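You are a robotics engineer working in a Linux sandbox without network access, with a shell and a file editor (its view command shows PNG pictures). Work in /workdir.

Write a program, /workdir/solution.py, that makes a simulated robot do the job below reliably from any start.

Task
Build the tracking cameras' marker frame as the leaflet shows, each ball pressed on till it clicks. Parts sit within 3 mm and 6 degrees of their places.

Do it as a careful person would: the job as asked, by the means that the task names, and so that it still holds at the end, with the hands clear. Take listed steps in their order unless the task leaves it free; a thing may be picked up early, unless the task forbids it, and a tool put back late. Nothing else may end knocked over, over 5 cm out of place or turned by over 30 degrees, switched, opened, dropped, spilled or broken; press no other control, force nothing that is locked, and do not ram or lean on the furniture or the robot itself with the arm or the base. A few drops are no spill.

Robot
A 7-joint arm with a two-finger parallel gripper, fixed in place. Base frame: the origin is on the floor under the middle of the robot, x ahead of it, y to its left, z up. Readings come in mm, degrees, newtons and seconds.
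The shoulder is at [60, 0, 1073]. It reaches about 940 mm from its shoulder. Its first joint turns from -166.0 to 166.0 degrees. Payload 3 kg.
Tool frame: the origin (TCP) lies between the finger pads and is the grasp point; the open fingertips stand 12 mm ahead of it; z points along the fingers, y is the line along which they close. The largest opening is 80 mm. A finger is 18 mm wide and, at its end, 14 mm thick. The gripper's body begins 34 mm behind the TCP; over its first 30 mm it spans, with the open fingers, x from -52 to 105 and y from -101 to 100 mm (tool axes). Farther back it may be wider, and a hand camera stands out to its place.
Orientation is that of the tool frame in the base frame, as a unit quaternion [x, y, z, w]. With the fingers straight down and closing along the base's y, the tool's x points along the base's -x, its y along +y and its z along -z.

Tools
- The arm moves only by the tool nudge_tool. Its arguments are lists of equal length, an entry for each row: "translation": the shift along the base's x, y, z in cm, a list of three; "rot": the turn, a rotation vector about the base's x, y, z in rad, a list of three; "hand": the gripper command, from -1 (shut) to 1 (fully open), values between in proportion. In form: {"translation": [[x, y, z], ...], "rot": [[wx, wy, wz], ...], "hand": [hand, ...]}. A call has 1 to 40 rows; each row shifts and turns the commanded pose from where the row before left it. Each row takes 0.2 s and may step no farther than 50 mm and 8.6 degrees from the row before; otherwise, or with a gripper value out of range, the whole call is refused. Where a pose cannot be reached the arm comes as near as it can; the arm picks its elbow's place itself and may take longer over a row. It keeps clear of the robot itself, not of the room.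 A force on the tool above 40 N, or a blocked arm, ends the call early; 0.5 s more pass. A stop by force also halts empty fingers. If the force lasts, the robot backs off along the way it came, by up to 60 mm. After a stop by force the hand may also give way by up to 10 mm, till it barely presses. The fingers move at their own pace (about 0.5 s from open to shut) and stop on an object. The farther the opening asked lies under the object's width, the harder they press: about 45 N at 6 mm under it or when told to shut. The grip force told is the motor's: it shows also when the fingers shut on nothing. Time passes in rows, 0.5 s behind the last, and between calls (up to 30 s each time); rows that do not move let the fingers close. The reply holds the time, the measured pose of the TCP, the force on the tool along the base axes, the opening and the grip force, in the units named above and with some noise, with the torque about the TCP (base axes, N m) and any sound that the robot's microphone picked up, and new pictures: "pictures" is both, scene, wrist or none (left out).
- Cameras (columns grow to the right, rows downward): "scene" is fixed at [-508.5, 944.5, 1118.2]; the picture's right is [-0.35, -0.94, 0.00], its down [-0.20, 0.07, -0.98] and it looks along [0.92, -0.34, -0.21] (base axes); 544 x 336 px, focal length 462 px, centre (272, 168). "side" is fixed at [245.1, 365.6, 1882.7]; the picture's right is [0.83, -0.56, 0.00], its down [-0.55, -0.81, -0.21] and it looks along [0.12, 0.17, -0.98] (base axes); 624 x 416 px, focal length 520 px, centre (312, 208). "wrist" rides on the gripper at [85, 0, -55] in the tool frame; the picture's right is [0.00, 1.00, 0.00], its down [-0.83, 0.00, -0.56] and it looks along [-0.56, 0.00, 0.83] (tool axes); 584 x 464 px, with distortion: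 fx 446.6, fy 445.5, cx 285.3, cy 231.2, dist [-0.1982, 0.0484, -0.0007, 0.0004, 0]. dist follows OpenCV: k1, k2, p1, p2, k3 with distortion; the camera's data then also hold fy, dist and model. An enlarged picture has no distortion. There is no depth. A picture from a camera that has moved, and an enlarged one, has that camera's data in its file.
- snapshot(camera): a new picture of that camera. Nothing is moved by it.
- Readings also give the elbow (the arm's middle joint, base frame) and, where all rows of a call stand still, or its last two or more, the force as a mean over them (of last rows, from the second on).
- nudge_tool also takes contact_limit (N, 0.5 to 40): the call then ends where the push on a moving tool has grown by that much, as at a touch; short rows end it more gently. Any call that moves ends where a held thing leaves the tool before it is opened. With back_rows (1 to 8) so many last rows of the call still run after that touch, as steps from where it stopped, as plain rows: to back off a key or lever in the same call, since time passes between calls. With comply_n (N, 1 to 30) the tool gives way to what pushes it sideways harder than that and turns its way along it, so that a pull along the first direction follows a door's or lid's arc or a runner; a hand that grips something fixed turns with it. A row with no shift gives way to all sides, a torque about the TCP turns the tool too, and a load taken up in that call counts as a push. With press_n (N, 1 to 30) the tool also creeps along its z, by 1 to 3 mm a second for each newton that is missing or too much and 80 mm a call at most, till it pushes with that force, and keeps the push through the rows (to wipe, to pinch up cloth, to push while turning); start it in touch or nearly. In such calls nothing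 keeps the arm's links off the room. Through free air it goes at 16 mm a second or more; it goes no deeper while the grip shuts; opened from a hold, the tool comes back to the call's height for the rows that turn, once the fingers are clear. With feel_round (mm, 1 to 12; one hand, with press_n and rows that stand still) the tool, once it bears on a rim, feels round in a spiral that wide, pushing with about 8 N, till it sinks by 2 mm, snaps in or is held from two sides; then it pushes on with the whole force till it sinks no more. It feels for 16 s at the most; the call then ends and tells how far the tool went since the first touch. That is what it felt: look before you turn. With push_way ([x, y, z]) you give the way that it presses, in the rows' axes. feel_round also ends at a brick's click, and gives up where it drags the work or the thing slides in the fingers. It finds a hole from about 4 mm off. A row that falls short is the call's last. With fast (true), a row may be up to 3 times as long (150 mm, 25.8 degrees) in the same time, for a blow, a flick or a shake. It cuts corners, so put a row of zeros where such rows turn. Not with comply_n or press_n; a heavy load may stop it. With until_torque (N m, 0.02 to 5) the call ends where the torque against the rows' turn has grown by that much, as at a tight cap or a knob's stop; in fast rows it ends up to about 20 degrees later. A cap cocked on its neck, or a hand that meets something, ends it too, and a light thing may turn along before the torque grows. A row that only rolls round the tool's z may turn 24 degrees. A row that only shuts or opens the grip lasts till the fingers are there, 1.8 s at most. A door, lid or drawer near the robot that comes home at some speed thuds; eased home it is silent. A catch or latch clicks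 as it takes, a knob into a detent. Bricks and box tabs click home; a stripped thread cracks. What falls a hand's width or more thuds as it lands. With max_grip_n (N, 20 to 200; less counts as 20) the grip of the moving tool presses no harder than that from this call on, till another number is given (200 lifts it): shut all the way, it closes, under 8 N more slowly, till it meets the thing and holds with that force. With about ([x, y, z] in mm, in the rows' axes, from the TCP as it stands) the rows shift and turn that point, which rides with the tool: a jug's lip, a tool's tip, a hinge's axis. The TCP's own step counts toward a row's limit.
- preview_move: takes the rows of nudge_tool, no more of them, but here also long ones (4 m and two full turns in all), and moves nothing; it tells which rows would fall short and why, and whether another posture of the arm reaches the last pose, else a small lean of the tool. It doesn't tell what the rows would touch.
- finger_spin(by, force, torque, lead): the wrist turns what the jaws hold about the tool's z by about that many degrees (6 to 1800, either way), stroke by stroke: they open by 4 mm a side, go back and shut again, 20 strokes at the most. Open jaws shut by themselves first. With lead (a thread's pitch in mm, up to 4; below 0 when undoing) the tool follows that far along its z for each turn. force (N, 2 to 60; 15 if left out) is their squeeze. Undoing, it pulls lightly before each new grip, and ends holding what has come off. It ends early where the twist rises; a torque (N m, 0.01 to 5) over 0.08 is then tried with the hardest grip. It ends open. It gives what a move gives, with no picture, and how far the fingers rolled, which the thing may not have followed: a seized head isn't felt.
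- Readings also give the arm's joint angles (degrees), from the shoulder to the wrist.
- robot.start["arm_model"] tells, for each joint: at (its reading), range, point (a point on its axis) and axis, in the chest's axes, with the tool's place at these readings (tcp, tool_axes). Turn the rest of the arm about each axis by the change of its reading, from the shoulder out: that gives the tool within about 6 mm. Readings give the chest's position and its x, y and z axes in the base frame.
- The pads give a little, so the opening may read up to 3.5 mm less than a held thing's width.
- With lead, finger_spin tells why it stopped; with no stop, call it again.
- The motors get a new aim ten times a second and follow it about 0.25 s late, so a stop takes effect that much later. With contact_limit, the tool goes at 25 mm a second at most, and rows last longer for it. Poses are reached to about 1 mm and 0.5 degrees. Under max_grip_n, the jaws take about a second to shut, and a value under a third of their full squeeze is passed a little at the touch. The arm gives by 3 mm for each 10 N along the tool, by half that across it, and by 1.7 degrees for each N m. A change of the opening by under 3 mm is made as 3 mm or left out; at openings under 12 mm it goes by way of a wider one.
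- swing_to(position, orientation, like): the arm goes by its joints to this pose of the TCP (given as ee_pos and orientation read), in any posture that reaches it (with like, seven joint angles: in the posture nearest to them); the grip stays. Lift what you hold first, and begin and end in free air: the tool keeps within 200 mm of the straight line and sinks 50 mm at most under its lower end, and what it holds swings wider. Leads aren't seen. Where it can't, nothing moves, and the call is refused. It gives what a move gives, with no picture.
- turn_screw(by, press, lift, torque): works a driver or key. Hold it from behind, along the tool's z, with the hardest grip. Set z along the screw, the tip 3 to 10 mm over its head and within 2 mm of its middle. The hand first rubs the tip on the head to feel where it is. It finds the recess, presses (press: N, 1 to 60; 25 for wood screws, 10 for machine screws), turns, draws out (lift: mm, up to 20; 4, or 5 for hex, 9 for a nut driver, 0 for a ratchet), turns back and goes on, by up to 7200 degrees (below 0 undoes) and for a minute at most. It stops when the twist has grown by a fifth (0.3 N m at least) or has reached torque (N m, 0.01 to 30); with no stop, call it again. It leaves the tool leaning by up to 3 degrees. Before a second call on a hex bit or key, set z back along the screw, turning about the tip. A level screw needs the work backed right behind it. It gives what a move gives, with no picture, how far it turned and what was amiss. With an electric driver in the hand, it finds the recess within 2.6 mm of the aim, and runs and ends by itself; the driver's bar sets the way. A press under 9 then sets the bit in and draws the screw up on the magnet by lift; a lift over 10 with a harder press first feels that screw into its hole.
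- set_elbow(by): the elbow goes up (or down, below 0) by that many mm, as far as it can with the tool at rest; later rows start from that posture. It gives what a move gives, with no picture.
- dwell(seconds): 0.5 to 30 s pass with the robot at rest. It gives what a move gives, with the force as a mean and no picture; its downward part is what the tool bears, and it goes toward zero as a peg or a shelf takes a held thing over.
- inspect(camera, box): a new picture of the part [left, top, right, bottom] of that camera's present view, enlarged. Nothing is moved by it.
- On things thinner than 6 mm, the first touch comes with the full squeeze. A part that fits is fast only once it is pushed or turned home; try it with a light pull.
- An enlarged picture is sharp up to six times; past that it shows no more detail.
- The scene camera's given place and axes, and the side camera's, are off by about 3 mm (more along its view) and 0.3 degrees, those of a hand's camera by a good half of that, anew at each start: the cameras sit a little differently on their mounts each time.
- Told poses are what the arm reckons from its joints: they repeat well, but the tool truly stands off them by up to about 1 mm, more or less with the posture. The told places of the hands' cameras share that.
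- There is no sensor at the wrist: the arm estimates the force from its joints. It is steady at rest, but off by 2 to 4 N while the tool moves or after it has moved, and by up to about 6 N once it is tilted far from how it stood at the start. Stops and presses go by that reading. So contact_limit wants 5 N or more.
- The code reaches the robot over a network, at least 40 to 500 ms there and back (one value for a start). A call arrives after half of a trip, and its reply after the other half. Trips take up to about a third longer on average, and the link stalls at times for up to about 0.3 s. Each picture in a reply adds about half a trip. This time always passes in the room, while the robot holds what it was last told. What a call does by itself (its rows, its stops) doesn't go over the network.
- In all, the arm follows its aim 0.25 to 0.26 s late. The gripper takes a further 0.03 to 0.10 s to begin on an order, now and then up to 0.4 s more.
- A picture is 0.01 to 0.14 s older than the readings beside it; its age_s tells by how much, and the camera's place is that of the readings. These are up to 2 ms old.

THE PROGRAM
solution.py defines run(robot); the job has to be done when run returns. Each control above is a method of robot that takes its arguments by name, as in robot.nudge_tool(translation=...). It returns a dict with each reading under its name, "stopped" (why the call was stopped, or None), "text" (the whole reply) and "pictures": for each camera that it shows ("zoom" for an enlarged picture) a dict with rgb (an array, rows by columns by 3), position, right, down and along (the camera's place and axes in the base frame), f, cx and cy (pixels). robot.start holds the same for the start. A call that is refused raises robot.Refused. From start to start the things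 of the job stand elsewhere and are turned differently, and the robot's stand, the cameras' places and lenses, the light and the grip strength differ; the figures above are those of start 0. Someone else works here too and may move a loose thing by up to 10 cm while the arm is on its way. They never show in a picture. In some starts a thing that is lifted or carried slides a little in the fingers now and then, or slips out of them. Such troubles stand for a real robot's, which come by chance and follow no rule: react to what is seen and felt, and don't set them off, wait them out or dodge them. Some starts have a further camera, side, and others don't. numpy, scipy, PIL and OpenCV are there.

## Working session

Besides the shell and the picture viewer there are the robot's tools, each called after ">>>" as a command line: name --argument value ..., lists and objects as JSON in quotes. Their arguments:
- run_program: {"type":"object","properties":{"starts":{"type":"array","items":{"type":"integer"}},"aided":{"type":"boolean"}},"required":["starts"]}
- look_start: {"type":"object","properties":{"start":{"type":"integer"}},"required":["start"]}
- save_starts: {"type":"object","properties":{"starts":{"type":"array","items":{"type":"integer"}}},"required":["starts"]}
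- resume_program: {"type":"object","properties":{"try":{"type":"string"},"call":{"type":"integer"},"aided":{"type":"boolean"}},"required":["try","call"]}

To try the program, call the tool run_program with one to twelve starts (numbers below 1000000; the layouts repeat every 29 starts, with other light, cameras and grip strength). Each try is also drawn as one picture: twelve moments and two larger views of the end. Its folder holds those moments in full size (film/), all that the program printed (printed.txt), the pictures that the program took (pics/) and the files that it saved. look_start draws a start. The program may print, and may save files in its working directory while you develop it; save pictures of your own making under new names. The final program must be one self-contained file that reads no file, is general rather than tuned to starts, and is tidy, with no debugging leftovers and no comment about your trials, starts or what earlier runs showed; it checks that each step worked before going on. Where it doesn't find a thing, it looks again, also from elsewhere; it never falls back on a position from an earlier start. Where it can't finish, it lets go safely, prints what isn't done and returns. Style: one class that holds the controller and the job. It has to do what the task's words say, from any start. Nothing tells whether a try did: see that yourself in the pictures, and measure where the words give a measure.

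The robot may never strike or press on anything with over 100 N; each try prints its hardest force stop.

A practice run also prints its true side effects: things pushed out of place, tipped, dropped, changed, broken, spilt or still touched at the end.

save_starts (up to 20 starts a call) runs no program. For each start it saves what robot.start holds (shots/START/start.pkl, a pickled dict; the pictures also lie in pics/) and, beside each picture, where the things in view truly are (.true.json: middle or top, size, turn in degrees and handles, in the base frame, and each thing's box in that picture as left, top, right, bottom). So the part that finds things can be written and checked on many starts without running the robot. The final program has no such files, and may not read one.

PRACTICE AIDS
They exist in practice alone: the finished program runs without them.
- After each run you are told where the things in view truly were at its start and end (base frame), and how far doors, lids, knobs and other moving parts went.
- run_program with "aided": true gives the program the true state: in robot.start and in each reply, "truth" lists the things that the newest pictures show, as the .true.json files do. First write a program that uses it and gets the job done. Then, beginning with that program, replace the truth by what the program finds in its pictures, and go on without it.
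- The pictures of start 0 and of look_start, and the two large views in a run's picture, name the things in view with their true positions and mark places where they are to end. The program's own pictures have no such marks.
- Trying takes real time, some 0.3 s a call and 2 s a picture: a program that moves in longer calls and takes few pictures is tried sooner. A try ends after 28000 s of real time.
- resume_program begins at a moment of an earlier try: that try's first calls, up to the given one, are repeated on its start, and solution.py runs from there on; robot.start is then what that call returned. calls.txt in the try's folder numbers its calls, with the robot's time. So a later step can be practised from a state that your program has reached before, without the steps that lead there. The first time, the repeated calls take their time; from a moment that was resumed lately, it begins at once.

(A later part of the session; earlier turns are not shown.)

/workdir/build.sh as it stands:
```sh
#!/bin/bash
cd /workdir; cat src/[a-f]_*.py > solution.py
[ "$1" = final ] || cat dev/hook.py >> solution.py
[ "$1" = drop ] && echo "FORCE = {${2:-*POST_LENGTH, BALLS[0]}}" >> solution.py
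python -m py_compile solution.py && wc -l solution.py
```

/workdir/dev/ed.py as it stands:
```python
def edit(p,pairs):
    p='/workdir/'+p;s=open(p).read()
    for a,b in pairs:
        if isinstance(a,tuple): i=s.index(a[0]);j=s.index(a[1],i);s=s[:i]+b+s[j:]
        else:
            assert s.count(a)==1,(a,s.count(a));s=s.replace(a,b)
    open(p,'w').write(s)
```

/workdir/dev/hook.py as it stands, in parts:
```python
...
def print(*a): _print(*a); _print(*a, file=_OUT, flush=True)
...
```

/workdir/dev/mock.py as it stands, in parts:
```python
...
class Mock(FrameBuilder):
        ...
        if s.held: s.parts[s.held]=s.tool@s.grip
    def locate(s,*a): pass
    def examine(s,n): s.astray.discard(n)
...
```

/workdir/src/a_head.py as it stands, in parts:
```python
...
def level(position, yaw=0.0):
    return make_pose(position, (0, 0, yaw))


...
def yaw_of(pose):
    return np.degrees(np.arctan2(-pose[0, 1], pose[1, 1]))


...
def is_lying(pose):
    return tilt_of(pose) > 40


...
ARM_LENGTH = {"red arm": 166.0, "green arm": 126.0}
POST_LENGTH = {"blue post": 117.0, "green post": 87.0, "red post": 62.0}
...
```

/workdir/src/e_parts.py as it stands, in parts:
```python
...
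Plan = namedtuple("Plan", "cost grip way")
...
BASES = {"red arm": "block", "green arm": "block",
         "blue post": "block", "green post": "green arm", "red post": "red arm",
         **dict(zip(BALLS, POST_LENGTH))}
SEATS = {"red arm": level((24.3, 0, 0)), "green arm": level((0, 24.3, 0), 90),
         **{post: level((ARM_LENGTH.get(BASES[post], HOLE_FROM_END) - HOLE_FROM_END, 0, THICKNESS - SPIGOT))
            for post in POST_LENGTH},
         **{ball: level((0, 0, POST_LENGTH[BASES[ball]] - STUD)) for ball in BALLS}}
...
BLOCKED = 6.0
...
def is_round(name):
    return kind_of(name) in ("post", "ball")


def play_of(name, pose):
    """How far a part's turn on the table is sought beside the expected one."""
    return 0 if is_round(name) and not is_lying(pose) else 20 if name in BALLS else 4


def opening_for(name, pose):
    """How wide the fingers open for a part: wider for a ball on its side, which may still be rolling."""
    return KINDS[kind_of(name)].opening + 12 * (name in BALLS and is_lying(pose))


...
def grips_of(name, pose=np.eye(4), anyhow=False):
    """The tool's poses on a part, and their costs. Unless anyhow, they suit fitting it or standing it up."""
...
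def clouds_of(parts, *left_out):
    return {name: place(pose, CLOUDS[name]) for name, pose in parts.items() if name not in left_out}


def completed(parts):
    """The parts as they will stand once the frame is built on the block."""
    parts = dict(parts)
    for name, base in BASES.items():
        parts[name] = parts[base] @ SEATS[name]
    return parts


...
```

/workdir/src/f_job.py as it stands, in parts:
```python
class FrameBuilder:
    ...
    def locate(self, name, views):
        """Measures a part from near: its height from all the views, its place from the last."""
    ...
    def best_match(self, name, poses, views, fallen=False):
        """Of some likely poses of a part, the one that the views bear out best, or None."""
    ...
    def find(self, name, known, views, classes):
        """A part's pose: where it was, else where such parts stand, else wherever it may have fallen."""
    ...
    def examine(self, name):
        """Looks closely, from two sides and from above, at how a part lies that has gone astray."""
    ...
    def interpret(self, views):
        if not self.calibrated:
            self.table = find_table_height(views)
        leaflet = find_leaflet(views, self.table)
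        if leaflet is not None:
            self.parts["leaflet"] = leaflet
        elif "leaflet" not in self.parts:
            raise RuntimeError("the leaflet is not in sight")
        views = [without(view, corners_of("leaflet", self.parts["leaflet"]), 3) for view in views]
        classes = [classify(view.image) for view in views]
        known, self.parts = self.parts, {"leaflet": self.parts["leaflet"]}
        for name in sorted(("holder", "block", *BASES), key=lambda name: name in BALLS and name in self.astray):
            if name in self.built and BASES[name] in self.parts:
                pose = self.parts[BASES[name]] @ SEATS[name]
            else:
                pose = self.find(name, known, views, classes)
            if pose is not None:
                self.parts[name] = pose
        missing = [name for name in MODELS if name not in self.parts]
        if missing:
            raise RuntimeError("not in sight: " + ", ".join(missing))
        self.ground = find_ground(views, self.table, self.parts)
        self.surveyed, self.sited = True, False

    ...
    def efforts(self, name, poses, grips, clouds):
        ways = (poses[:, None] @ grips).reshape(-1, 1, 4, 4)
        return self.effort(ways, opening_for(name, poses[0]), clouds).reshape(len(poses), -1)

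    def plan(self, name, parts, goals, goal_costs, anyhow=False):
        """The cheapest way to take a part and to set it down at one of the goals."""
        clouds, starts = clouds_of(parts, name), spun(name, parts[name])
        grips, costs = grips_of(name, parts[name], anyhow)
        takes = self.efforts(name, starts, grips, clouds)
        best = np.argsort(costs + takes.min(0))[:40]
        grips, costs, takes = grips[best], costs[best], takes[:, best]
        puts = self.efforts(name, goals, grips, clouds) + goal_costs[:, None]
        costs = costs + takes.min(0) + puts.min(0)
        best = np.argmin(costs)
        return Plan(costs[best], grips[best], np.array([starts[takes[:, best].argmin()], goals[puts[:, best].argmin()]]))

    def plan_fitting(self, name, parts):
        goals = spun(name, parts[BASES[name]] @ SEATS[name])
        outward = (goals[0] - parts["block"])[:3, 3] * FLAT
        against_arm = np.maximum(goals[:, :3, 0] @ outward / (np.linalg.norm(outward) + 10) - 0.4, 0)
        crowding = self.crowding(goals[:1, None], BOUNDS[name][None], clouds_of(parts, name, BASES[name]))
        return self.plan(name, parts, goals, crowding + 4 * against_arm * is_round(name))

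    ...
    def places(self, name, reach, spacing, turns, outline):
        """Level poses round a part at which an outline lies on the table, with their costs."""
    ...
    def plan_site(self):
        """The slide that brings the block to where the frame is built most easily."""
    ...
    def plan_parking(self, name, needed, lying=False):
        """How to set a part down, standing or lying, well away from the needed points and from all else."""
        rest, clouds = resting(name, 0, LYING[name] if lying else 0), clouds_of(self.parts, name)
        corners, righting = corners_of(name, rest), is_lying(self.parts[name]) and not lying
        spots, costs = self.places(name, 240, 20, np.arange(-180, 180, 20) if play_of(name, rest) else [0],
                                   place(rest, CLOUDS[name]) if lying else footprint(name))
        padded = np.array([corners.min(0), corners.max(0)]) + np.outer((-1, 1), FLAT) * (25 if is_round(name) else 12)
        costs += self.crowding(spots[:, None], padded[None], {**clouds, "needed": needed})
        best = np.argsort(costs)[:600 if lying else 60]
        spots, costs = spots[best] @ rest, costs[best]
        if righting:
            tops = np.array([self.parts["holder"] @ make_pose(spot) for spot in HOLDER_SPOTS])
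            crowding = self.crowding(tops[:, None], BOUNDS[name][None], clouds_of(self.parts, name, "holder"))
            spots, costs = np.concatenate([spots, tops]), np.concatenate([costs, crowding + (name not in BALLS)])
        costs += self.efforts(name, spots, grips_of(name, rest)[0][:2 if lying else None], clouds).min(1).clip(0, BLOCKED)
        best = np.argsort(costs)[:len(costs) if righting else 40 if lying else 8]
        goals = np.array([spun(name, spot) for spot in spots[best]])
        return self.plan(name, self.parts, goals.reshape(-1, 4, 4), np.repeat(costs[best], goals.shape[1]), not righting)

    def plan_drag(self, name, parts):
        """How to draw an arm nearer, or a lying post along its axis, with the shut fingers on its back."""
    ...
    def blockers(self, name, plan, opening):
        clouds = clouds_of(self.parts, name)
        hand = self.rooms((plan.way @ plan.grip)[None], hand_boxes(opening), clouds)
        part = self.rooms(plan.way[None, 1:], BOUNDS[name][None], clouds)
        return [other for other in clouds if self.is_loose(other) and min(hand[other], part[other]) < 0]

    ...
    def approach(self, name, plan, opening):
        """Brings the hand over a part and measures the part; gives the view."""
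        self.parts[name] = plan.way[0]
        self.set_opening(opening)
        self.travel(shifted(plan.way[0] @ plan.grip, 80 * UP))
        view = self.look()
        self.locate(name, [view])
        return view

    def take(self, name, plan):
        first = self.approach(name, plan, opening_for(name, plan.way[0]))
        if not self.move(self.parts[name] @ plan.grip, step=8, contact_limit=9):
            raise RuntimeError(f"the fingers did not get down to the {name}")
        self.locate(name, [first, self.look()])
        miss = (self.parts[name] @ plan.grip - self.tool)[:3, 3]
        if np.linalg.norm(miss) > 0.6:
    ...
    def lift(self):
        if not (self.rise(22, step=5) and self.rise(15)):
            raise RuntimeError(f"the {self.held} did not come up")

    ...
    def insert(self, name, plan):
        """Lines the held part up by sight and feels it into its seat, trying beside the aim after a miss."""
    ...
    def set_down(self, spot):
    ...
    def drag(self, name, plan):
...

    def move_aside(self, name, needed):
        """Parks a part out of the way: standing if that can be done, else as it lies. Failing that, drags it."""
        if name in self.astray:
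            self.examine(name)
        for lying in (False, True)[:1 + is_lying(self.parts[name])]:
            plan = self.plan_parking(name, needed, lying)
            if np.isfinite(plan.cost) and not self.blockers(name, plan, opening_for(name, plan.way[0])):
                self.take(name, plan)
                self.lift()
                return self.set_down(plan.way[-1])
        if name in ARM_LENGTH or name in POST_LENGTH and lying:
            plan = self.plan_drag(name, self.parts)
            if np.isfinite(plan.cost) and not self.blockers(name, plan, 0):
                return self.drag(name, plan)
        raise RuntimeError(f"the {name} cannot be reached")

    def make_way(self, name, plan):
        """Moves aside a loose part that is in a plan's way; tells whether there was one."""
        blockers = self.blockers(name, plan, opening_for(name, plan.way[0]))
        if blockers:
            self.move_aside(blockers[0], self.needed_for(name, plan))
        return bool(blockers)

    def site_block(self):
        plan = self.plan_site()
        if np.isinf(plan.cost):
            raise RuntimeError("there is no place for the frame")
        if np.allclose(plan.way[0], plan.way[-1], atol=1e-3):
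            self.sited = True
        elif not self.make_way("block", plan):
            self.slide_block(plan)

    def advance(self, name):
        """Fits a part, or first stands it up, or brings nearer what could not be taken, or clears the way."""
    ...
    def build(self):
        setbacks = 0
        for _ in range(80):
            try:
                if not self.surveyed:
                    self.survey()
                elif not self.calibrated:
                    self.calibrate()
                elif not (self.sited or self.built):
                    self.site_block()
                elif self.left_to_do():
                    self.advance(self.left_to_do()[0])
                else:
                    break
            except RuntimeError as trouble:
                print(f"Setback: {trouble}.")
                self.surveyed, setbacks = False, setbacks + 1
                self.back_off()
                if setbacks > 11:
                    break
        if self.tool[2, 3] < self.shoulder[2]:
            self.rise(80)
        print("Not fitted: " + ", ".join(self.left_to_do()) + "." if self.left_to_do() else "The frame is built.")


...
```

```bash
cd /workdir; cat dev/ed.py; python - <<'E'
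import sys; sys.path.insert(0,'dev')
from ed import edit
edit('src/f_job.py',[
("""        spots, costs = self.places(name, 240, 20, np.arange(-180, 180, 20) if play_of(name, rest) else [0],
""","""        spots, costs = self.places(name, 240 if is_round(name) else 600, 20, np.arange(-180, 180, 20) if play_of(name, rest) else [0],
"""),
])
E
cd dev; timeout 400 python mock.py 6 7 2>&1 | cut -c1-320
```

```text
def edit(p,pairs):
    p='/workdir/'+p;s=open(p).read()
    for a,b in pairs:
        if isinstance(a,tuple): i=s.index(a[0]);j=s.index(a[1],i);s=s[:i]+b+s[j:]
        else:
            assert s.count(a)==1,(a,s.count(a));s=s.replace(a,b)
    open(p,'w').write(s)
7 47s top176 block:17.9/t0 redarm:1.8/t-10 PARK DRAG greena:1.8/t35 S redarm:0.1/t10 greena:1.6/t22 bluepo:0.1/t10 greenp:0.0/t10 redpos:0.2/t10 firstb:0.6/t10 second:0.6/t10 thirdb:0.7/t10 The frame is built. 
6 178s top30 block:22.1/t0 redarm:7.8/t-10 PARK S S S SHORT S SHORT S SHORT S SHORT S SHORT S SHORT S SHORT S SHORT S SHORT SHORT Setback: the green arm cannot be reached. Setback: the green arm cannot be reached. Setback: the green arm cannot be reached. Setback: the green arm cannot be reached. Setback: the green arm
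```

```bash
cd /workdir/dev; cat > t23.py <<'E'
from mock import *
m=Mock(6)
def pl(t,r): print(t,f'{r.cost:.1f}',r.grip[:3,3],f'tilt {np.degrees(np.arcsin(r.grip[2,0])):.0f}', r.way[0][:2,3],f'{yaw_of(r.way[0]):.0f} ->',r.way[-1][:2,3],f'{yaw_of(r.way[-1]):.0f}')
for a in ARM_LENGTH:
    g,c=grips_of(a,m.parts[a],True); e=m.efforts(a,m.parts[a][None],g,clouds_of(m.parts,a))[0]
    print(a,'takes',[(tuple(g[k][:1,3].round()),round(yaw_of(g[k])),round(np.degrees(np.arcsin(g[k][2,0]))),round(e[k],1)) for k in np.flatnonzero(np.isfinite(e))])
    pl('drag',m.plan_drag(a,m.parts)); print(m.blockers(a,m.plan_drag(a,m.parts),0))
s=m.plan_site();pl('site',s)
m.parts['block']=s.way[-1]
for a in ARM_LENGTH:
    pl('drag',m.plan_drag(a,m.parts)); print(m.blockers(a,m.plan_drag(a,m.parts),0))
need=np.vstack([*clouds_of(completed({'block':m.parts['block']})).values()])
pl('park',m.plan_parking('red arm',need))
print(m.ground.origin,m.ground.cells.shape)
im=(np.clip(m.ground.cells,-25,100)+25).astype('u1')[::-1]*2;cv2.imwrite('/workdir/tmp/a.png',im)
E
timeout 300 python t23.py
```

```text
red arm takes [((np.float64(150.0),), 0, 22, np.float64(2.5)), ((np.float64(150.0),), -180, -10, np.float64(0.6))]
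drag 1.0 [82.88  0.21 33.6 ] tilt 35 [770.8  605.99] -107 -> [740.12 532.1 ] -107
[]
green arm takes []
drag 1.8 [63.09  0.23 33.6 ] tilt 35 [867.91 360.84] -73 -> [816.46 299.58] -73
[]
site 22.1 [25.46 25.46 15.  ] tilt 0 [746.98 323.62] 94 -> [806.98 223.62] 124
drag 0.9 [82.88  0.21 33.6 ] tilt 35 [770.8  605.99] -107 -> [740.12 532.1 ] -107
[]
drag 2.4 [63.01  0.24 33.6 ] tilt 35 [867.91 360.84] -73 -> [806.65 412.29] -73
[]
park 7.8 [150.   0.  16.] tilt -10 [770.8  605.99] -107 -> [810.8  325.99] 133
[-263.49 -675.61] (587, 470)
```

View /workdir/tmp/a.png

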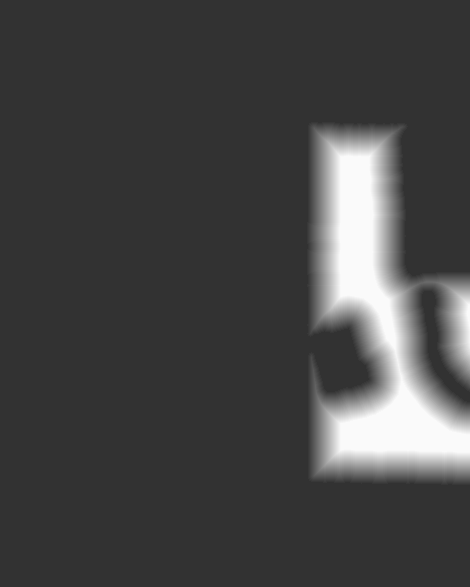

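```bash
cd /workdir; python - <<'E'
import sys; sys.path.insert(0,'dev')
from ed import edit
edit('src/f_job.py',[
("240 if is_round(name) else 600","240 if is_round(name) else 360"),
(("""    def move_aside(self, name, needed):""","""    def make_way("""),
'''    def park(self, name, plan):
        self.take(name, plan)
        self.lift()
        self.set_down(plan.way[-1])

    def move_aside(self, name, needed):
        """Parks a part out of the way, standing rather than as it lies, or else drags it."""
        if name in self.astray:
            self.examine(name)
        lying, opening = is_lying(self.parts[name]), opening_for(name, self.parts[name])
        options = [(self.plan_parking(name, needed), 0, opening, self.park)]
        if lying:
            options.append((self.plan_parking(name, needed, lying), 3 * BLOCKED, opening, self.park))
        if name in ARM_LENGTH or name in POST_LENGTH and lying:
            options.append((self.plan_drag(name, self.parts), 4 * BLOCKED if lying else BLOCKED / 2, 0, self.drag))
        for plan, _, opening, action in sorted(options, key=lambda option: option[0].cost + option[1]):
            if np.isfinite(plan.cost) and not self.blockers(name, plan, opening):
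                return action(name, plan)
        raise RuntimeError(f"the {name} cannot be reached")

'''),
("""            raise RuntimeError("there is no place for the frame")
""","""            raise RuntimeError("there is no place for the frame")
        for name in ARM_LENGTH:
            if np.isinf(self.efforts(name, self.parts[name][None], grips_of(name, anyhow=True)[0], {}).min()):
                now, later = (self.plan_drag(name, {**self.parts, "block": block}) for block in plan.way[[0, -1]])
                if now.cost < min(later.cost, BLOCKED):
                    return self.drag(name, now)
"""),
])
E
cd dev; timeout 560 python mock.py 6 7 2>&1 | cut -c1-420
```

```text
7 50s top176 block:17.9/t0 redarm:1.8/t-10 PARK DRAG greena:1.8/t35 S redarm:0.1/t10 greena:1.6/t22 bluepo:0.1/t10 greenp:0.0/t10 redpos:0.2/t10 firstb:0.6/t10 second:0.6/t10 thirdb:0.7/t10 The frame is built. 
6 93s top175 DRAG greena:1.8/t35 S block:26.2/t0 DRAG redarm:0.9/t35 S DRAG redarm:0.4/t20 S DRAG greena:1.3/t35 S block:18.8/t0 redarm:1.8/t22 greena:2.2/t0 bluepo:0.1/t10 greenp:2.3/t30 redpos:0.1/t10 firstb:0.6/t10 second:3.0/t30 thirdb:0.7/t10 The frame is built. 
```

```bash
cd /workdir; grep -h "swing" runs/02[0-3]_start*/trace.txt | cut -c1-200 | head -40; grep -n "p8[5-9]\]\|p9[01]\]" runs/023_start28/trace.txt | cut -c1-260
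```

```text
[566 p90]    swing False [413.17 291.89 825.22] [  45.   14.    0.  149. -136.   38.  -21.] [ -57.  -53.  114.  161.   -4.  -33. -110.]
[583 p90]    swing True [584.61 420.96 825.22] [28. 44. -0. 96. 66. 59. 42.] [-119.  -54.  138.   95.   92.   82.   38.]
[886 p140]    swing True [529.   422.32 903.05] [  43.   24.    0.  115.  -12.   35. -128.] [   5.   30.   40.  113.  -40.   42. -110.]
107:[508 p85] SURVEY cpu 12.5 table 774.9 ll240,798,0 hh564,254,-0 bb295,481,-0 sb565,191,22 tb510,287,22 fb430,280,0
108:[531 p88] EXAM first ball [406.86 261.73 786.72] yaw -135 tilt 79 cpu 5 TRUE ((407.0, 262.0, 785.0), -47.0, 79)
109:[531 p88] PARK ('first ball',) (False,) cost 1.4 cpu 1.2 grip [-4.45  0.   19.36] tilt 52 [417.66 272.41] -135 -> [417.66 292.41] 15
110:[531 p88] TAKE ('first ball',) () cost 1.4 cpu 0.0 grip [-4.45  0.   19.36] tilt 52 [417.66 272.41] -135 -> [417.66 292.41] 15
111:[543 p89]    loc first ball 1 d [ 1.66 19.31  7.33] 4.61 sup 0.84 z 8.61
112:[547 p90]    loc first ball 2 d [0.59 1.67 0.89] -0.93 sup 0.84 z 8.21
113:[550 p90]    width 22.9 F [0.1, 0.4, -0.3] q [ -70  -47  112  150  117   52 -119]
114:[561 p90]    STOP None None [1.2, -1.3, -0.2] [ 0.93 -1.19 -3.32] ['out of reach, approached as far as the arm can: row 38 (row 38: joint 6 at its end (1 is at the shoulder); short by 4.0 mm and 5.0 degrees)']
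115:[561 p90]    rows False 38 z 37/55 dq [-103.  -76.  120.   10.  138.  -70.  -84.]
116:[566 p90]    STOP None None [1.1, 0.0, 0.2] [-12.87  12.91  24.68] ['out of reach, approached as far as the arm can: row 20 (row 20: joint 6 at its end (1 is at the shoulder); short by 4.0 mm and 1.0 degrees)']
117:[566 p90]    rows False 19 z 140/192 dq [-101.  -67.  114.   12.  132.  -71.  -89.]
118:[566 p90]    swing False [413.17 291.89 825.22] [  45.   14.    0.  149. -136.   38.  -21.] [ -57.  -53.  114.  161.   -4.  -33. -110.]
120:[569 p90] PARK ('first ball',) (np.False_,) cost 0.7 cpu 0.8 grip [ 0.  0. 19.] tilt 10 [403.13 305.23] 117 -> [583.13 425.23] 117
121:[571 p90]    STOP None None [0.7, 0.3, 0.4] [-117.94 -119.72  -13.28] ['out of reach, approached as far as the arm can: row 4 (row 4: joint 6 at its end (1 is at the shoulder); short by 17.0 mm and 3.0 degrees)']
122:[571 p90]    rows False 25 z 75/109 dq [ -84.  -95.  114.   64.  -69.  -93. -147.]
123:[583 p90]    rows True 19 z 265/360 dq [-147.  -98.  138.   -1.   26.   22.   -4.]
124:[583 p90]    swing True [584.61 420.96 825.22] [28. 44. -0. 96. 66. 59. 42.] [-119.  -54.  138.   95.   92.   82.   38.]
125:[583 p91]    grip first ball d [-0.49 -0.66 -1.5 ] [-1.5   0.73 -0.  ] tcp [-4.27  0.73 21.77] LOOSE
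126:[589 p91]    sink 4.7/12.0 lag 1.4 F [-1.4, 0.8, 2.1] drift [-0.1  0. ]
127:[593 p91] SET [583.13 425.23 774.92] False
```

```bash
cd /workdir; python - <<'E'
import sys; sys.path.insert(0,'dev')
from ed import edit
edit('src/f_job.py',[
(("""        puts = self.efforts(name, goals, grips, clouds) + goal_costs[:, None]""","""    def plan_fitting("""),
"""        puts = self.efforts(name, goals, grips, clouds) + goal_costs[:, None]
        twists = (3 - np.einsum("sij,gij->sg", starts[:, :3, :3], goals[:, :3, :3])) / 8
        costs = costs + takes[:, None] + puts + twists[..., None]
        start, goal, grip = np.unravel_index(np.argmin(costs), costs.shape)
        return Plan(costs.min(), grips[grip], np.array([starts[start], goals[goal]]))

"""),
("""        self.locate(name, [view])
        return view
""","""        self.locate(name, [view])
        if name in ARM_LENGTH:
            pose = self.parts[name]
            best = self.best_match(name, [pose, pose @ level((ARM_LENGTH[name], 0, 0), 180)], [view])
            if best is not None and best[:3, 0] @ pose[:3, 0] < 0:
                self.parts[name] = best
                raise RuntimeError(f"the {name} lies the other way round")
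        return view
"""),
("""                pose = self.parts[BASES[name]] @ SEATS[name]
            else:
                pose = self.find(name, known, views, classes)
""","""                pose = self.parts[BASES[name]] @ SEATS[name]
                if name in self.astray and self.best_match(name, [pose], views) is None:
                    self.built.remove(name)
            if name not in self.built or BASES[name] not in self.parts:
                pose = self.find(name, known, views, classes)
"""),
("if setbacks > 11:","if setbacks > 15:"),
("for _ in range(80):","for _ in range(120):"),
])
E
./build.sh; cd dev; timeout 560 python mock.py 0 4 20 28 9 19 14 16 2>&1 | cut -c1-300
```

```text
1755 solution.py
4 20s top0 block:11.3/t0 DRAG greena:0.8/t35 Traceback (most recent call last):   File "/workdir/dev/mock.py", line 63, in one     try: m.build()          ~~~~~~~^^   File "/workdir/src/f_job.py", line 767, in build     self.advance(self.left_to_do()[0])     ~~~~~~~~~~~~^^^^^^^^^^^^^^^^^^^^^^   File
0 23s top0 block:11.1/t0 DRAG greena:0.1/t20 Traceback (most recent call last):   File "/workdir/dev/mock.py", line 63, in one     try: m.build()          ~~~~~~~^^   File "/workdir/src/f_job.py", line 767, in build     self.advance(self.left_to_do()[0])     ~~~~~~~~~~~~^^^^^^^^^^^^^^^^^^^^^^   File
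28 18s top0 DRAG greena:0.3/t35 Traceback (most recent call last):   File "/workdir/dev/mock.py", line 63, in one     try: m.build()          ~~~~~~~^^   File "/workdir/src/f_job.py", line 767, in build     self.advance(self.left_to_do()[0])     ~~~~~~~~~~~~^^^^^^^^^^^^^^^^^^^^^^   File "/workdir/sr
20 37s top30 redpos:0.2/t10 PARK block:10.0/t0 DRAG greena:0.1/t20 Traceback (most recent call last):   File "/workdir/dev/mock.py", line 63, in one     try: m.build()          ~~~~~~~^^   File "/workdir/src/f_job.py", line 767, in build     self.advance(self.left_to_do()[0])     ~~~~~~~~~~~~^^^^^^^
9 16s top0 block:6.5/t0 redarm:0.9/t10 Traceback (most recent call last):   File "/workdir/dev/mock.py", line 63, in one     try: m.build()          ~~~~~~~^^   File "/workdir/src/f_job.py", line 767, in build     self.advance(self.left_to_do()[0])     ~~~~~~~~~~~~^^^^^^^^^^^^^^^^^^^^^^   File "/wor
19 12s top0 block:9.7/t0 redarm:0.5/t10 Traceback (most recent call last):   File "/workdir/dev/mock.py", line 63, in one     try: m.build()          ~~~~~~~^^   File "/workdir/src/f_job.py", line 767, in build     self.advance(self.left_to_do()[0])     ~~~~~~~~~~~~^^^^^^^^^^^^^^^^^^^^^^   File "/wo
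14 22s top0 block:12.8/t0 DRAG greena:1.0/t35 Traceback (most recent call last):   File "/workdir/dev/mock.py", line 63, in one     try: m.build()          ~~~~~~~^^   File "/workdir/src/f_job.py", line 767, in build     self.advance(self.left_to_do()[0])     ~~~~~~~~~~~~^^^^^^^^^^^^^^^^^^^^^^   Fil
16 17s top0 block:11.4/t0 DRAG greena:0.2/t35 Traceback (most recent call last):   File "/workdir/dev/mock.py", line 63, in one     try: m.build()          ~~~~~~~^^   File "/workdir/src/f_job.py", line 767, in build     self.advance(self.left_to_do()[0])     ~~~~~~~~~~~~^^^^^^^^^^^^^^^^^^^^^^   Fil
```

```bash
cd /workdir/dev; sed -i 's/^    def locate(s,\*a): pass/    def locate(s,*a): pass\n    def best_match(s,*a): pass/' mock.py; timeout 560 python mock.py 0 4 20 28 9 19 14 16 2>&1 | cut -c1-260
```

```text
4 42s top176 block:11.3/t0 DRAG greena:0.8/t35 S redarm:0.8/t10 greena:2.3/t-10 bluepo:0.1/t10 greenp:0.0/t10 redpos:0.1/t10 firstb:0.6/t10 second:0.6/t10 thirdb:0.8/t10 The frame is built. 
0 46s top177 block:11.1/t0 DRAG greena:0.1/t20 S redarm:0.6/t10 greena:0.4/t10 bluepo:0.1/t10 greenp:0.0/t10 redpos:0.1/t10 firstb:0.8/t10 second:0.7/t10 thirdb:0.7/t10 The frame is built. 
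28 42s top175 DRAG greena:0.3/t35 S greena:1.3/t10 PARK redarm:0.6/t10 greena:0.9/t10 bluepo:0.1/t10 greenp:0.2/t10 redpos:0.1/t10 firstb:0.6/t10 second:0.7/t10 thirdb:0.8/t10 The frame is built. 
20 62s top176 redpos:0.2/t10 PARK block:10.0/t0 DRAG greena:0.1/t20 S redarm:0.7/t10 greena:1.4/t0 bluepo:0.1/t10 greenp:0.0/t10 redpos:0.1/t10 firstb:0.6/t10 second:0.6/t10 thirdb:0.7/t10 The frame is built. 
9 23s top176 block:6.5/t0 redarm:0.9/t10 greena:0.6/t10 bluepo:0.6/t20 greenp:0.5/t20 redpos:0.1/t10 firstb:0.6/t10 second:0.6/t10 thirdb:0.8/t10 The frame is built. 
19 19s top176 block:9.7/t0 redarm:0.5/t10 greena:1.3/t10 bluepo:0.1/t10 greenp:0.0/t10 redpos:1.9/t30 firstb:0.6/t10 second:0.6/t10 thirdb:0.7/t10 The frame is built. 
14 43s top176 block:12.8/t0 DRAG greena:1.0/t35 S redarm:1.6/t22 greena:1.9/t10 bluepo:0.1/t10 greenp:0.0/t10 redpos:0.1/t10 firstb:0.6/t10 second:0.6/t10 thirdb:0.8/t10 The frame is built. 
16 41s top175 block:11.4/t0 DRAG greena:0.2/t35 S redarm:0.9/t22 greena:1.0/t10 bluepo:0.1/t10 greenp:0.0/t10 redpos:0.9/t20 firstb:0.6/t10 second:0.6/t10 thirdb:0.8/t10 The frame is built. 
```

>>> run_program --starts '[35,37,40,44]'

```text
start 35: the program ran to its end; ended at 1148 s after 652 calls; force stops 0; side effects: none; picture: runs/024_start35/film.png
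truly, at the start (base frame, mm): corner block middle [753.0, 325.0, 784.0], turned 95.0 degrees; red arm middle [753.0, 530.0, 784.0], turned -107.0 degrees; green arm middle [894.0, 303.0, 784.0], turned -73.0 degrees; green post middle [769.0, 65.0, 823.0], turned -73.0 degrees; blue post middle [785.0, 12.0, 838.0], turned -73.0 degrees; red post middle [851.0, 144.0, 805.0], turned 56.0 degrees; marker ball middle [743.0, -57.0, 811.0], turned -73.0 degrees; marker ball middle [728.0, -5.0, 811.0], turned -73.0 degrees; marker ball middle [712.0, 48.0, 811.0], turned -73.0 degrees
truly, at the end (base frame, mm): corner block middle [730.0, 215.0, 784.0], turned -49.0 degrees; red arm middle [799.0, 135.0, 784.0], turned -49.0 degrees; green arm middle [796.0, 273.0, 784.0], turned 41.0 degrees; green post middle [833.0, 305.0, 821.0], turned -34.0 degrees; blue post middle [730.0, 215.0, 836.0], turned -79.0 degrees; red post middle [844.0, 82.0, 809.0], turned 67.0 degrees; marker ball middle [844.0, 82.0, 849.0], turned -93.0 degrees; marker ball middle [833.0, 305.0, 874.0], turned -34.0 degrees; marker ball middle [730.0, 215.0, 904.0], turned -64.0 degrees; marker holder middle [757.0, 4.0, 788.0], turned -73.0 degrees; charging plug middle [1028.0, 187.0, 778.0], turned 96.0 degrees; black charging lead middle [1212.0, 42.0, 777.0]
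Setback: the green arm lies the other way round.
Setback: the green arm lies the other way round.
Setback: the red arm lies the other way round.
Setback: the fingers did not get down to the block.
The frame is built.
cpu 224

start 37: the program ran to its end; ended at 488 s after 390 calls; force stops 0; side effects: none; picture: runs/024_start37/film.png
truly, at the start (base frame, mm): corner block middle [281.0, 527.0, 784.0], turned -133.0 degrees; red arm middle [289.0, 687.0, 784.0], turned -45.0 degrees; green arm middle [133.0, 760.0, 784.0], turned -109.0 degrees; green post middle [551.0, 368.0, 823.0], turned -34.0 degrees; blue post middle [596.0, 337.0, 838.0], turned -34.0 degrees; red post middle [568.0, 509.0, 805.0], turned -105.0 degrees; marker ball middle [609.0, 257.0, 811.0], turned -34.0 degrees; marker ball middle [563.0, 287.0, 811.0], turned -34.0 degrees; marker ball middle [517.0, 318.0, 811.0], turned -34.0 degrees; marker holder middle [580.0, 312.0, 788.0], turned -34.0 degrees
truly, at the end (base frame, mm): corner block middle [322.0, 526.0, 784.0], turned -59.0 degrees; red arm middle [378.0, 434.0, 784.0], turned -59.0 degrees; green arm middle [397.0, 570.0, 784.0], turned 30.0 degrees; green post middle [440.0, 594.0, 821.0], turned -29.0 degrees; blue post middle [322.0, 526.0, 836.0], turned -30.0 degrees; red post middle [413.0, 375.0, 809.0], turned -102.0 degrees; marker ball middle [413.0, 375.0, 849.0], turned -28.0 degrees; marker ball middle [440.0, 594.0, 874.0], turned -45.0 degrees; marker ball middle [322.0, 526.0, 904.0], turned -29.0 degrees; marker holder middle [580.0, 312.0, 788.0], turned -34.0 degrees; charging plug middle [524.0, 718.0, 778.0], turned 141.0 degrees
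The frame is built.
cpu 58

start 40: the program ran to its end; ended at 580 s after 395 calls; force stops 0; side effects: none; picture: runs/024_start40/film.png
truly, at the start (base frame, mm): corner block middle [394.0, 522.0, 784.0], turned 57.0 degrees; red arm middle [138.0, 794.0, 784.0], turned 95.0 degrees; green arm middle [240.0, 645.0, 784.0], turned 94.0 degrees; green post middle [548.0, 530.0, 823.0], turned -6.0 degrees; blue post middle [602.0, 524.0, 838.0], turned -6.0 degrees; red post middle [612.0, 293.0, 805.0], turned -170.0 degrees; marker ball middle [651.0, 458.0, 811.0], turned -6.0 degrees; marker ball middle [596.0, 464.0, 811.0], turned -6.0 degrees; marker ball middle [541.0, 470.0, 811.0], turned -6.0 degrees; marker holder middle [599.0, 494.0, 788.0], turned -6.0 degrees; charging plug middle [524.0, 718.0, 778.0], turned 141.0 degrees
truly, at the end (base frame, mm): corner block middle [356.0, 479.0, 784.0], turned 58.0 degrees; red arm middle [411.0, 570.0, 784.0], turned 59.0 degrees; green arm middle [282.0, 525.0, 784.0], turned 148.0 degrees; green post middle [241.0, 550.0, 821.0], turned -2.0 degrees; blue post middle [356.0, 479.0, 836.0], turned -2.0 degrees; red post middle [446.0, 629.0, 809.0], turned -172.0 degrees; marker ball middle [446.0, 629.0, 849.0], turned -1.0 degrees; marker ball middle [356.0, 479.0, 904.0], turned -17.0 degrees; marker ball middle [241.0, 550.0, 874.0], turned -31.0 degrees; charging plug middle [524.0, 718.0, 778.0], turned 141.0 degrees; marker holder middle [599.0, 494.0, 788.0], turned -6.0 degrees; leaflet middle [339.0, 911.0, 907.0], turned -42.0 degrees; black charging lead middle [757.0, 745.0, 777.0]
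The frame is built.
cpu 59

start 44: the program ran to its end; ended at 1169 s after 900 calls; force stops 0; side effects: none; picture: runs/024_start44/film.png
truly, at the start (base frame, mm): corner block middle [391.0, 605.0, 784.0], turned 20.0 degrees; red arm middle [111.0, 745.0, 784.0], turned 149.0 degrees; green arm middle [215.0, 572.0, 784.0], turned -70.0 degrees; green post middle [453.0, 489.0, 823.0], turned -28.0 degrees; blue post middle [501.0, 463.0, 838.0], turned -28.0 degrees; red post middle [313.0, 568.0, 805.0], turned 83.0 degrees; marker ball middle [522.0, 385.0, 811.0], turned -28.0 degrees; marker ball middle [473.0, 410.0, 811.0], turned -28.0 degrees; marker ball middle [425.0, 436.0, 811.0], turned -28.0 degrees
truly, at the end (base frame, mm): corner block middle [257.0, 722.0, 784.0], turned 159.0 degrees; red arm middle [158.0, 762.0, 784.0], turned 157.0 degrees; green arm middle [228.0, 640.0, 784.0], turned -109.0 degrees; green post middle [212.0, 594.0, 821.0], turned -34.0 degrees; blue post middle [257.0, 722.0, 836.0], turned -36.0 degrees; red post middle [94.0, 789.0, 809.0], turned 97.0 degrees; marker ball middle [257.0, 722.0, 904.0], turned -23.0 degrees; marker ball middle [212.0, 594.0, 874.0], turned -34.0 degrees; marker ball middle [318.0, 491.0, 789.0], turned 80.0 degrees
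Setback: the third ball has left the fingers.
Setback: the third ball cannot be reached.
Setback: the third ball cannot be reached.
Setback: the third ball cannot be reached.
Setback: the third ball cannot be reached.
Setback: the third ball cannot be reached.
Setback: the third ball cannot be reached.
Setback: the third ball cannot be reached.
Setback: the third ball cannot be reached.
Setback: the third ball cannot be reached.
Setback: the third ball cannot be reached.
Setback: the third ball cannot be reached.
Setback: the third ball cannot be reached.
Setback: the third ball cannot be reached.
Setback: the third ball cannot be reached.
Setback: the third ball cannot be reached.
Not fitted: third ball.
cpu 163
```

```bash
cd /workdir; grep -n "DROP" -B6 -A14 runs/024_start44/trace.txt | cut -c1-230 | head -50
```

```text
163-[810 p84]    home True over -0.1 [0.5, -2.2, 11.1] snap
164-[815 p85]    loc second ball 1 d [ 0.6  -0.12  0.01] -0.00 sup 0.97 z 84.63
165-[815 p85] TAKE ('third ball',) () cost 0.9 cpu 0.0 grip [ 0.  0. 19.] tilt 10 [421.19 437.6 ] 137 -> [ 92.74 788.83] 67
166-[818 p86]    loc third ball 1 d [-2.29 -1.71 -0.09] -0.00 sup 0.96 z 22.04
167-[824 p87]    loc third ball 2 d [-0.14 -0.12 -0.02] -0.00 sup 1.00 z 22.02
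168-[827 p87]    width 22.9 F [-0.3, 1.0, 0.2] q [ 47  28   2 122  18  31  77]
169:[836 p87] DROP third ball at [271.57 513.43 841.04] from (array([424., 437., 816.]), 826.7) ['stopped in row 26: the held thing left the tool; the commanded pose is now the measured one'] ['follow_corners', '<genexpr>', '_foll
170-Setback: the third ball has left the fingers.
171-[856 p95] SURVEY cpu 10.6 table 775.2 ll236,897,0 hh487,439,0 bb255,724,0 tb311,493,0
172-[878 p98] EXAM third ball [318.05 492.06 790.24] yaw 158 tilt 150 cpu 4 TRUE ((0, 0, 0),)
173-[878 p98] PARK ('third ball',) () cost inf cpu 0.4 grip [-2.27  0.   14.56] tilt 36 [325.25 489.22] 158 -> [325.25 489.22] 158
174-[878 p98] PARK ('third ball',) (np.True_,) cost inf cpu 1.0 grip [-2.27  0.   14.56] tilt 20 [325.25 489.22] 158 -> [317.31 476.27] 58
175-Setback: the third ball cannot be reached.
176-[901 p106] SURVEY cpu 2.9 table 775.2 ll236,895,0 hh486,439,0 bb255,722,0 tb324,489,28
177-[901 p106] PARK ('third ball',) () cost inf cpu 0.4 grip [-2.27  0.   14.56] tilt 36 [323.76 488.86] 166 -> [323.76 488.86] 166
178-[901 p106] PARK ('third ball',) (np.True_,) cost inf cpu 1.1 grip [-2.27  0.   14.56] tilt 20 [323.76 488.86] 166 -> [317.66 474.95] 66
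179-Setback: the third ball cannot be reached.
180-[922 p114] SURVEY cpu 2.3 table 775.2 ll238,897,0 hh487,439,0 bb255,724,-0 tb325,490,28
181-[922 p114] PARK ('third ball',) () cost inf cpu 0.5 grip [-2.27  0.   14.56] tilt 28 [325.22 489.98] 146 -> [325.22 489.98] 146
182-[922 p114] PARK ('third ball',) (np.True_,) cost inf cpu 1.2 grip [-2.27  0.   14.56] tilt -40 [325.22 489.98] 146 -> [319.13 476.06] 66
183-Setback: the third ball cannot be reached.
```

```bash
cd /workdir; grep -v "^\[.*\]    [lgsrhw]" runs/024_start35/trace.txt | cut -c1-190 | head -44
```

```text
[18 p8] SURVEY cpu 14.7 table 773.7 ll962,486,0 hh752,5,-0 bb748,325,-0 ra719,430,-0 ga870,361,-0 bp782,12,6 gp766,66,6 rp753,576,0 fb708,48,22 sb725,-4,22 tb739,-56,22
[60 p14] CALIB table 774.77 sup 0.94 mount [-0.14  1.42 -2.34] [-0.14 -0.01  0.01]
[81 p22] SURVEY cpu 4.0 table 774.8 ll960,489,0 hh755,5,-0 bb751,325,-0 ra723,435,-0 ga874,364,-0 bp784,15,6 gp769,65,6 rp850,145,0 fb711,49,22 sb727,-4,22 tb742,-56,22
[81 p22] SITE () () cost 22.5 cpu 14.9 grip [25.46 25.46 15.  ] tilt 0 [751.05 325.49] 95 -> [811.05 225.49] 125
[81 p22] DRAG green arm
[81 p22] TAKE ('green arm',) () cost 2.5 cpu 0.0 grip [31.51  0.24 33.6 ] tilt 35 [873.52 364.45] -73 -> [822.19 303.09] -73
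[149 p31] SURVEY cpu 3.6 table 774.8 ll968,486,0 hh754,5,-0 bb751,326,-0 ra723,434,-0 ga838,323,-0 bp786,13,6 gp771,65,6 rp849,146,0 fb711,48,22 sb727,-4,22 tb742,-56,22
[149 p31] SITE () () cost 26.4 cpu 15.2 grip [25.46 25.46 15.  ] tilt 0 [750.89 325.67] 95 -> [730.89 225.67] -55
[149 p31] TAKE ('block',) () cost 26.4 cpu 0.0 grip [25.46 25.46 15.  ] tilt 0 [750.89 325.67] 95 -> [730.89 225.67] -55
[198 p34] SITE () () cost 25.4 cpu 15.3 grip [25.46 25.46 15.  ] tilt 0 [731.78 223.77] -51 -> [731.78 223.77] -51
[198 p34] PARK ('red arm',) () cost 3.8 cpu 0.9 grip [32.  0. 16.] tilt -10 [722.98 434.07] 74 -> [702.98 314.07] 94
[198 p34] DRAG red arm
[198 p34] TAKE ('red arm',) () cost 0.7 cpu 0.0 grip [83.12 -0.21 33.6 ] tilt 35 [722.98 434.07] 74 -> [691.47 360.53] 74
[260 p43] SURVEY cpu 3.4 table 774.8 ll965,488,0 hh754,5,-0 bb732,224,-0 ra698,380,-0 ga837,323,-0 bp784,15,6 gp769,66,6 rp849,145,0 fb711,49,22 sb727,-4,22 tb743,-56,22
[260 p43] SITE () () cost 21.0 cpu 14.1 grip [25.46 25.46 15.  ] tilt 0 [731.81 224.21] -51 -> [731.81 224.21] -51
[260 p43] PARK ('green arm',) () cost inf cpu 0.7 grip [32.  0. 16.] tilt -10 [837.18 322.67] -61 -> [797.18 342.67] -161
[260 p43] DRAG green arm
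[260 p43] TAKE ('green arm',) () cost 0.9 cpu 0.0 grip [63.14  0.2  33.6 ] tilt 35 [837.18 322.67] -61 -> [758.84 338.86] -61
Setback: the green arm lies the other way round.
[313 p52] SURVEY cpu 4.0 table 774.8 ll956,485,0 hh755,5,-0 bb732,224,-0 ra698,381,-0 ga900,212,-0 bp783,15,6 gp770,66,6 rp849,147,0 fb711,48,22 sb727,-4,22 tb742,-56,22
[313 p52] SITE () () cost 21.2 cpu 12.6 grip [25.46 25.46 15.  ] tilt 0 [732.42 224.28] -51 -> [732.42 224.28] -51
[313 p52] PARK ('green arm',) () cost inf cpu 0.6 grip [32.  0. 16.] tilt -10 [900.04 212.35] 119 -> [ 780.04 -127.65] -121
[313 p52] DRAG green arm
[313 p52] TAKE ('green arm',) () cost 0.9 cpu 0.0 grip [62.86 -0.2  33.6 ] tilt 35 [900.04 212.35] 119 -> [821.7 228.6] 119
Setback: the green arm lies the other way round.
[363 p61] SURVEY cpu 2.9 table 774.8 ll967,487,0 hh754,5,-0 bb732,224,-0 ra698,381,-0 ga837,322,-0 bp785,13,6 gp769,66,6 rp849,145,0 fb711,49,22 sb727,-4,22 tb742,-56,22
[363 p61] SITE () () cost 21.1 cpu 12.8 grip [25.46 25.46 15.  ] tilt 0 [732.06 223.99] -51 -> [732.06 223.99] -51
[363 p61] PARK ('green arm',) () cost inf cpu 0.8 grip [32.  0. 16.] tilt -10 [837.14 321.92] -61 -> [797.14 341.92] -161
[363 p61] DRAG green arm
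[363 p61] TAKE ('green arm',) () cost 0.9 cpu 0.0 grip [63.14  0.2  33.6 ] tilt 35 [837.14 321.92] -61 -> [758.81 338.17] -61
[426 p70] SURVEY cpu 3.1 table 774.8 ll966,487,0 hh754,5,-0 bb732,224,-0 ra698,381,-0 ga774,339,-0 bp785,12,6 gp770,66,6 rp848,146,0 fb711,49,22 sb727,-4,22 tb742,-56,22
[426 p70] SITE () () cost 16.5 cpu 11.7 grip [25.46 25.46 15.  ] tilt 0 [731.95 224.25] -51 -> [731.95 224.25] -51
[426 p70] TAKE ('red arm',) () cost 1.3 cpu 0.0 grip [54.  0. 16.] tilt -10 [698.03 381.45] 73 -> [747.27 205.39] -51
Setback: the red arm lies the other way round.
[469 p79] SURVEY cpu 3.3 table 774.8 ll960,487,0 hh755,6,-0 bb732,224,-0 ra746,541,-0 ga774,338,-0 bp784,15,6 gp769,66,6 rp850,146,-0 fb711,49,22 sb727,-4,22 tb742,-57,22
[469 p79] SITE () () cost 20.7 cpu 14.4 grip [25.46 25.46 15.  ] tilt 0 [732.46 224.27] -51 -> [732.46 224.27] -36
[469 p79] TAKE ('block',) () cost 20.7 cpu 0.0 grip [25.46 25.46 15.  ] tilt 0 [732.46 224.27] -51 -> [732.46 224.27] -36
[499 p80]    STOP stopped in row 10: the force on the tool changed by as much as was asked; the commanded pose now lies on the row's line, as far along as the tool got None [0.5, -0.8, -1.2]
Setback: the fingers did not get down to the block.
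[523 p88] SURVEY cpu 7.1 table 774.8 ll965,487,0 hh754,5,-0 bb726,158,-0 ra746,540,-0 ga775,339,-0 bp785,12,6 gp770,66,6 rp850,145,-0 fb711,49,22 sb727,-4,22 tb742,-56,22
[523 p88] SITE () () cost 26.7 cpu 13.5 grip [25.46 25.46 15.  ] tilt 0 [726.44 158.25] -50 -> [726.44 218.25] -50
[523 p88] PARK ('green post',) () cost 0.8 cpu 0.6 grip [ 0.  0. 67.] tilt 10 [769.99  65.71] -43 -> [ 749.99 -134.29] -43
[523 p88] TAKE ('green post',) () cost 0.8 cpu 0.0 grip [ 0.  0. 67.] tilt 10 [769.99  65.71] -43 -> [ 749.99 -134.29] -43
[583 p91] SET [ 749.99 -134.29  774.77] False
```

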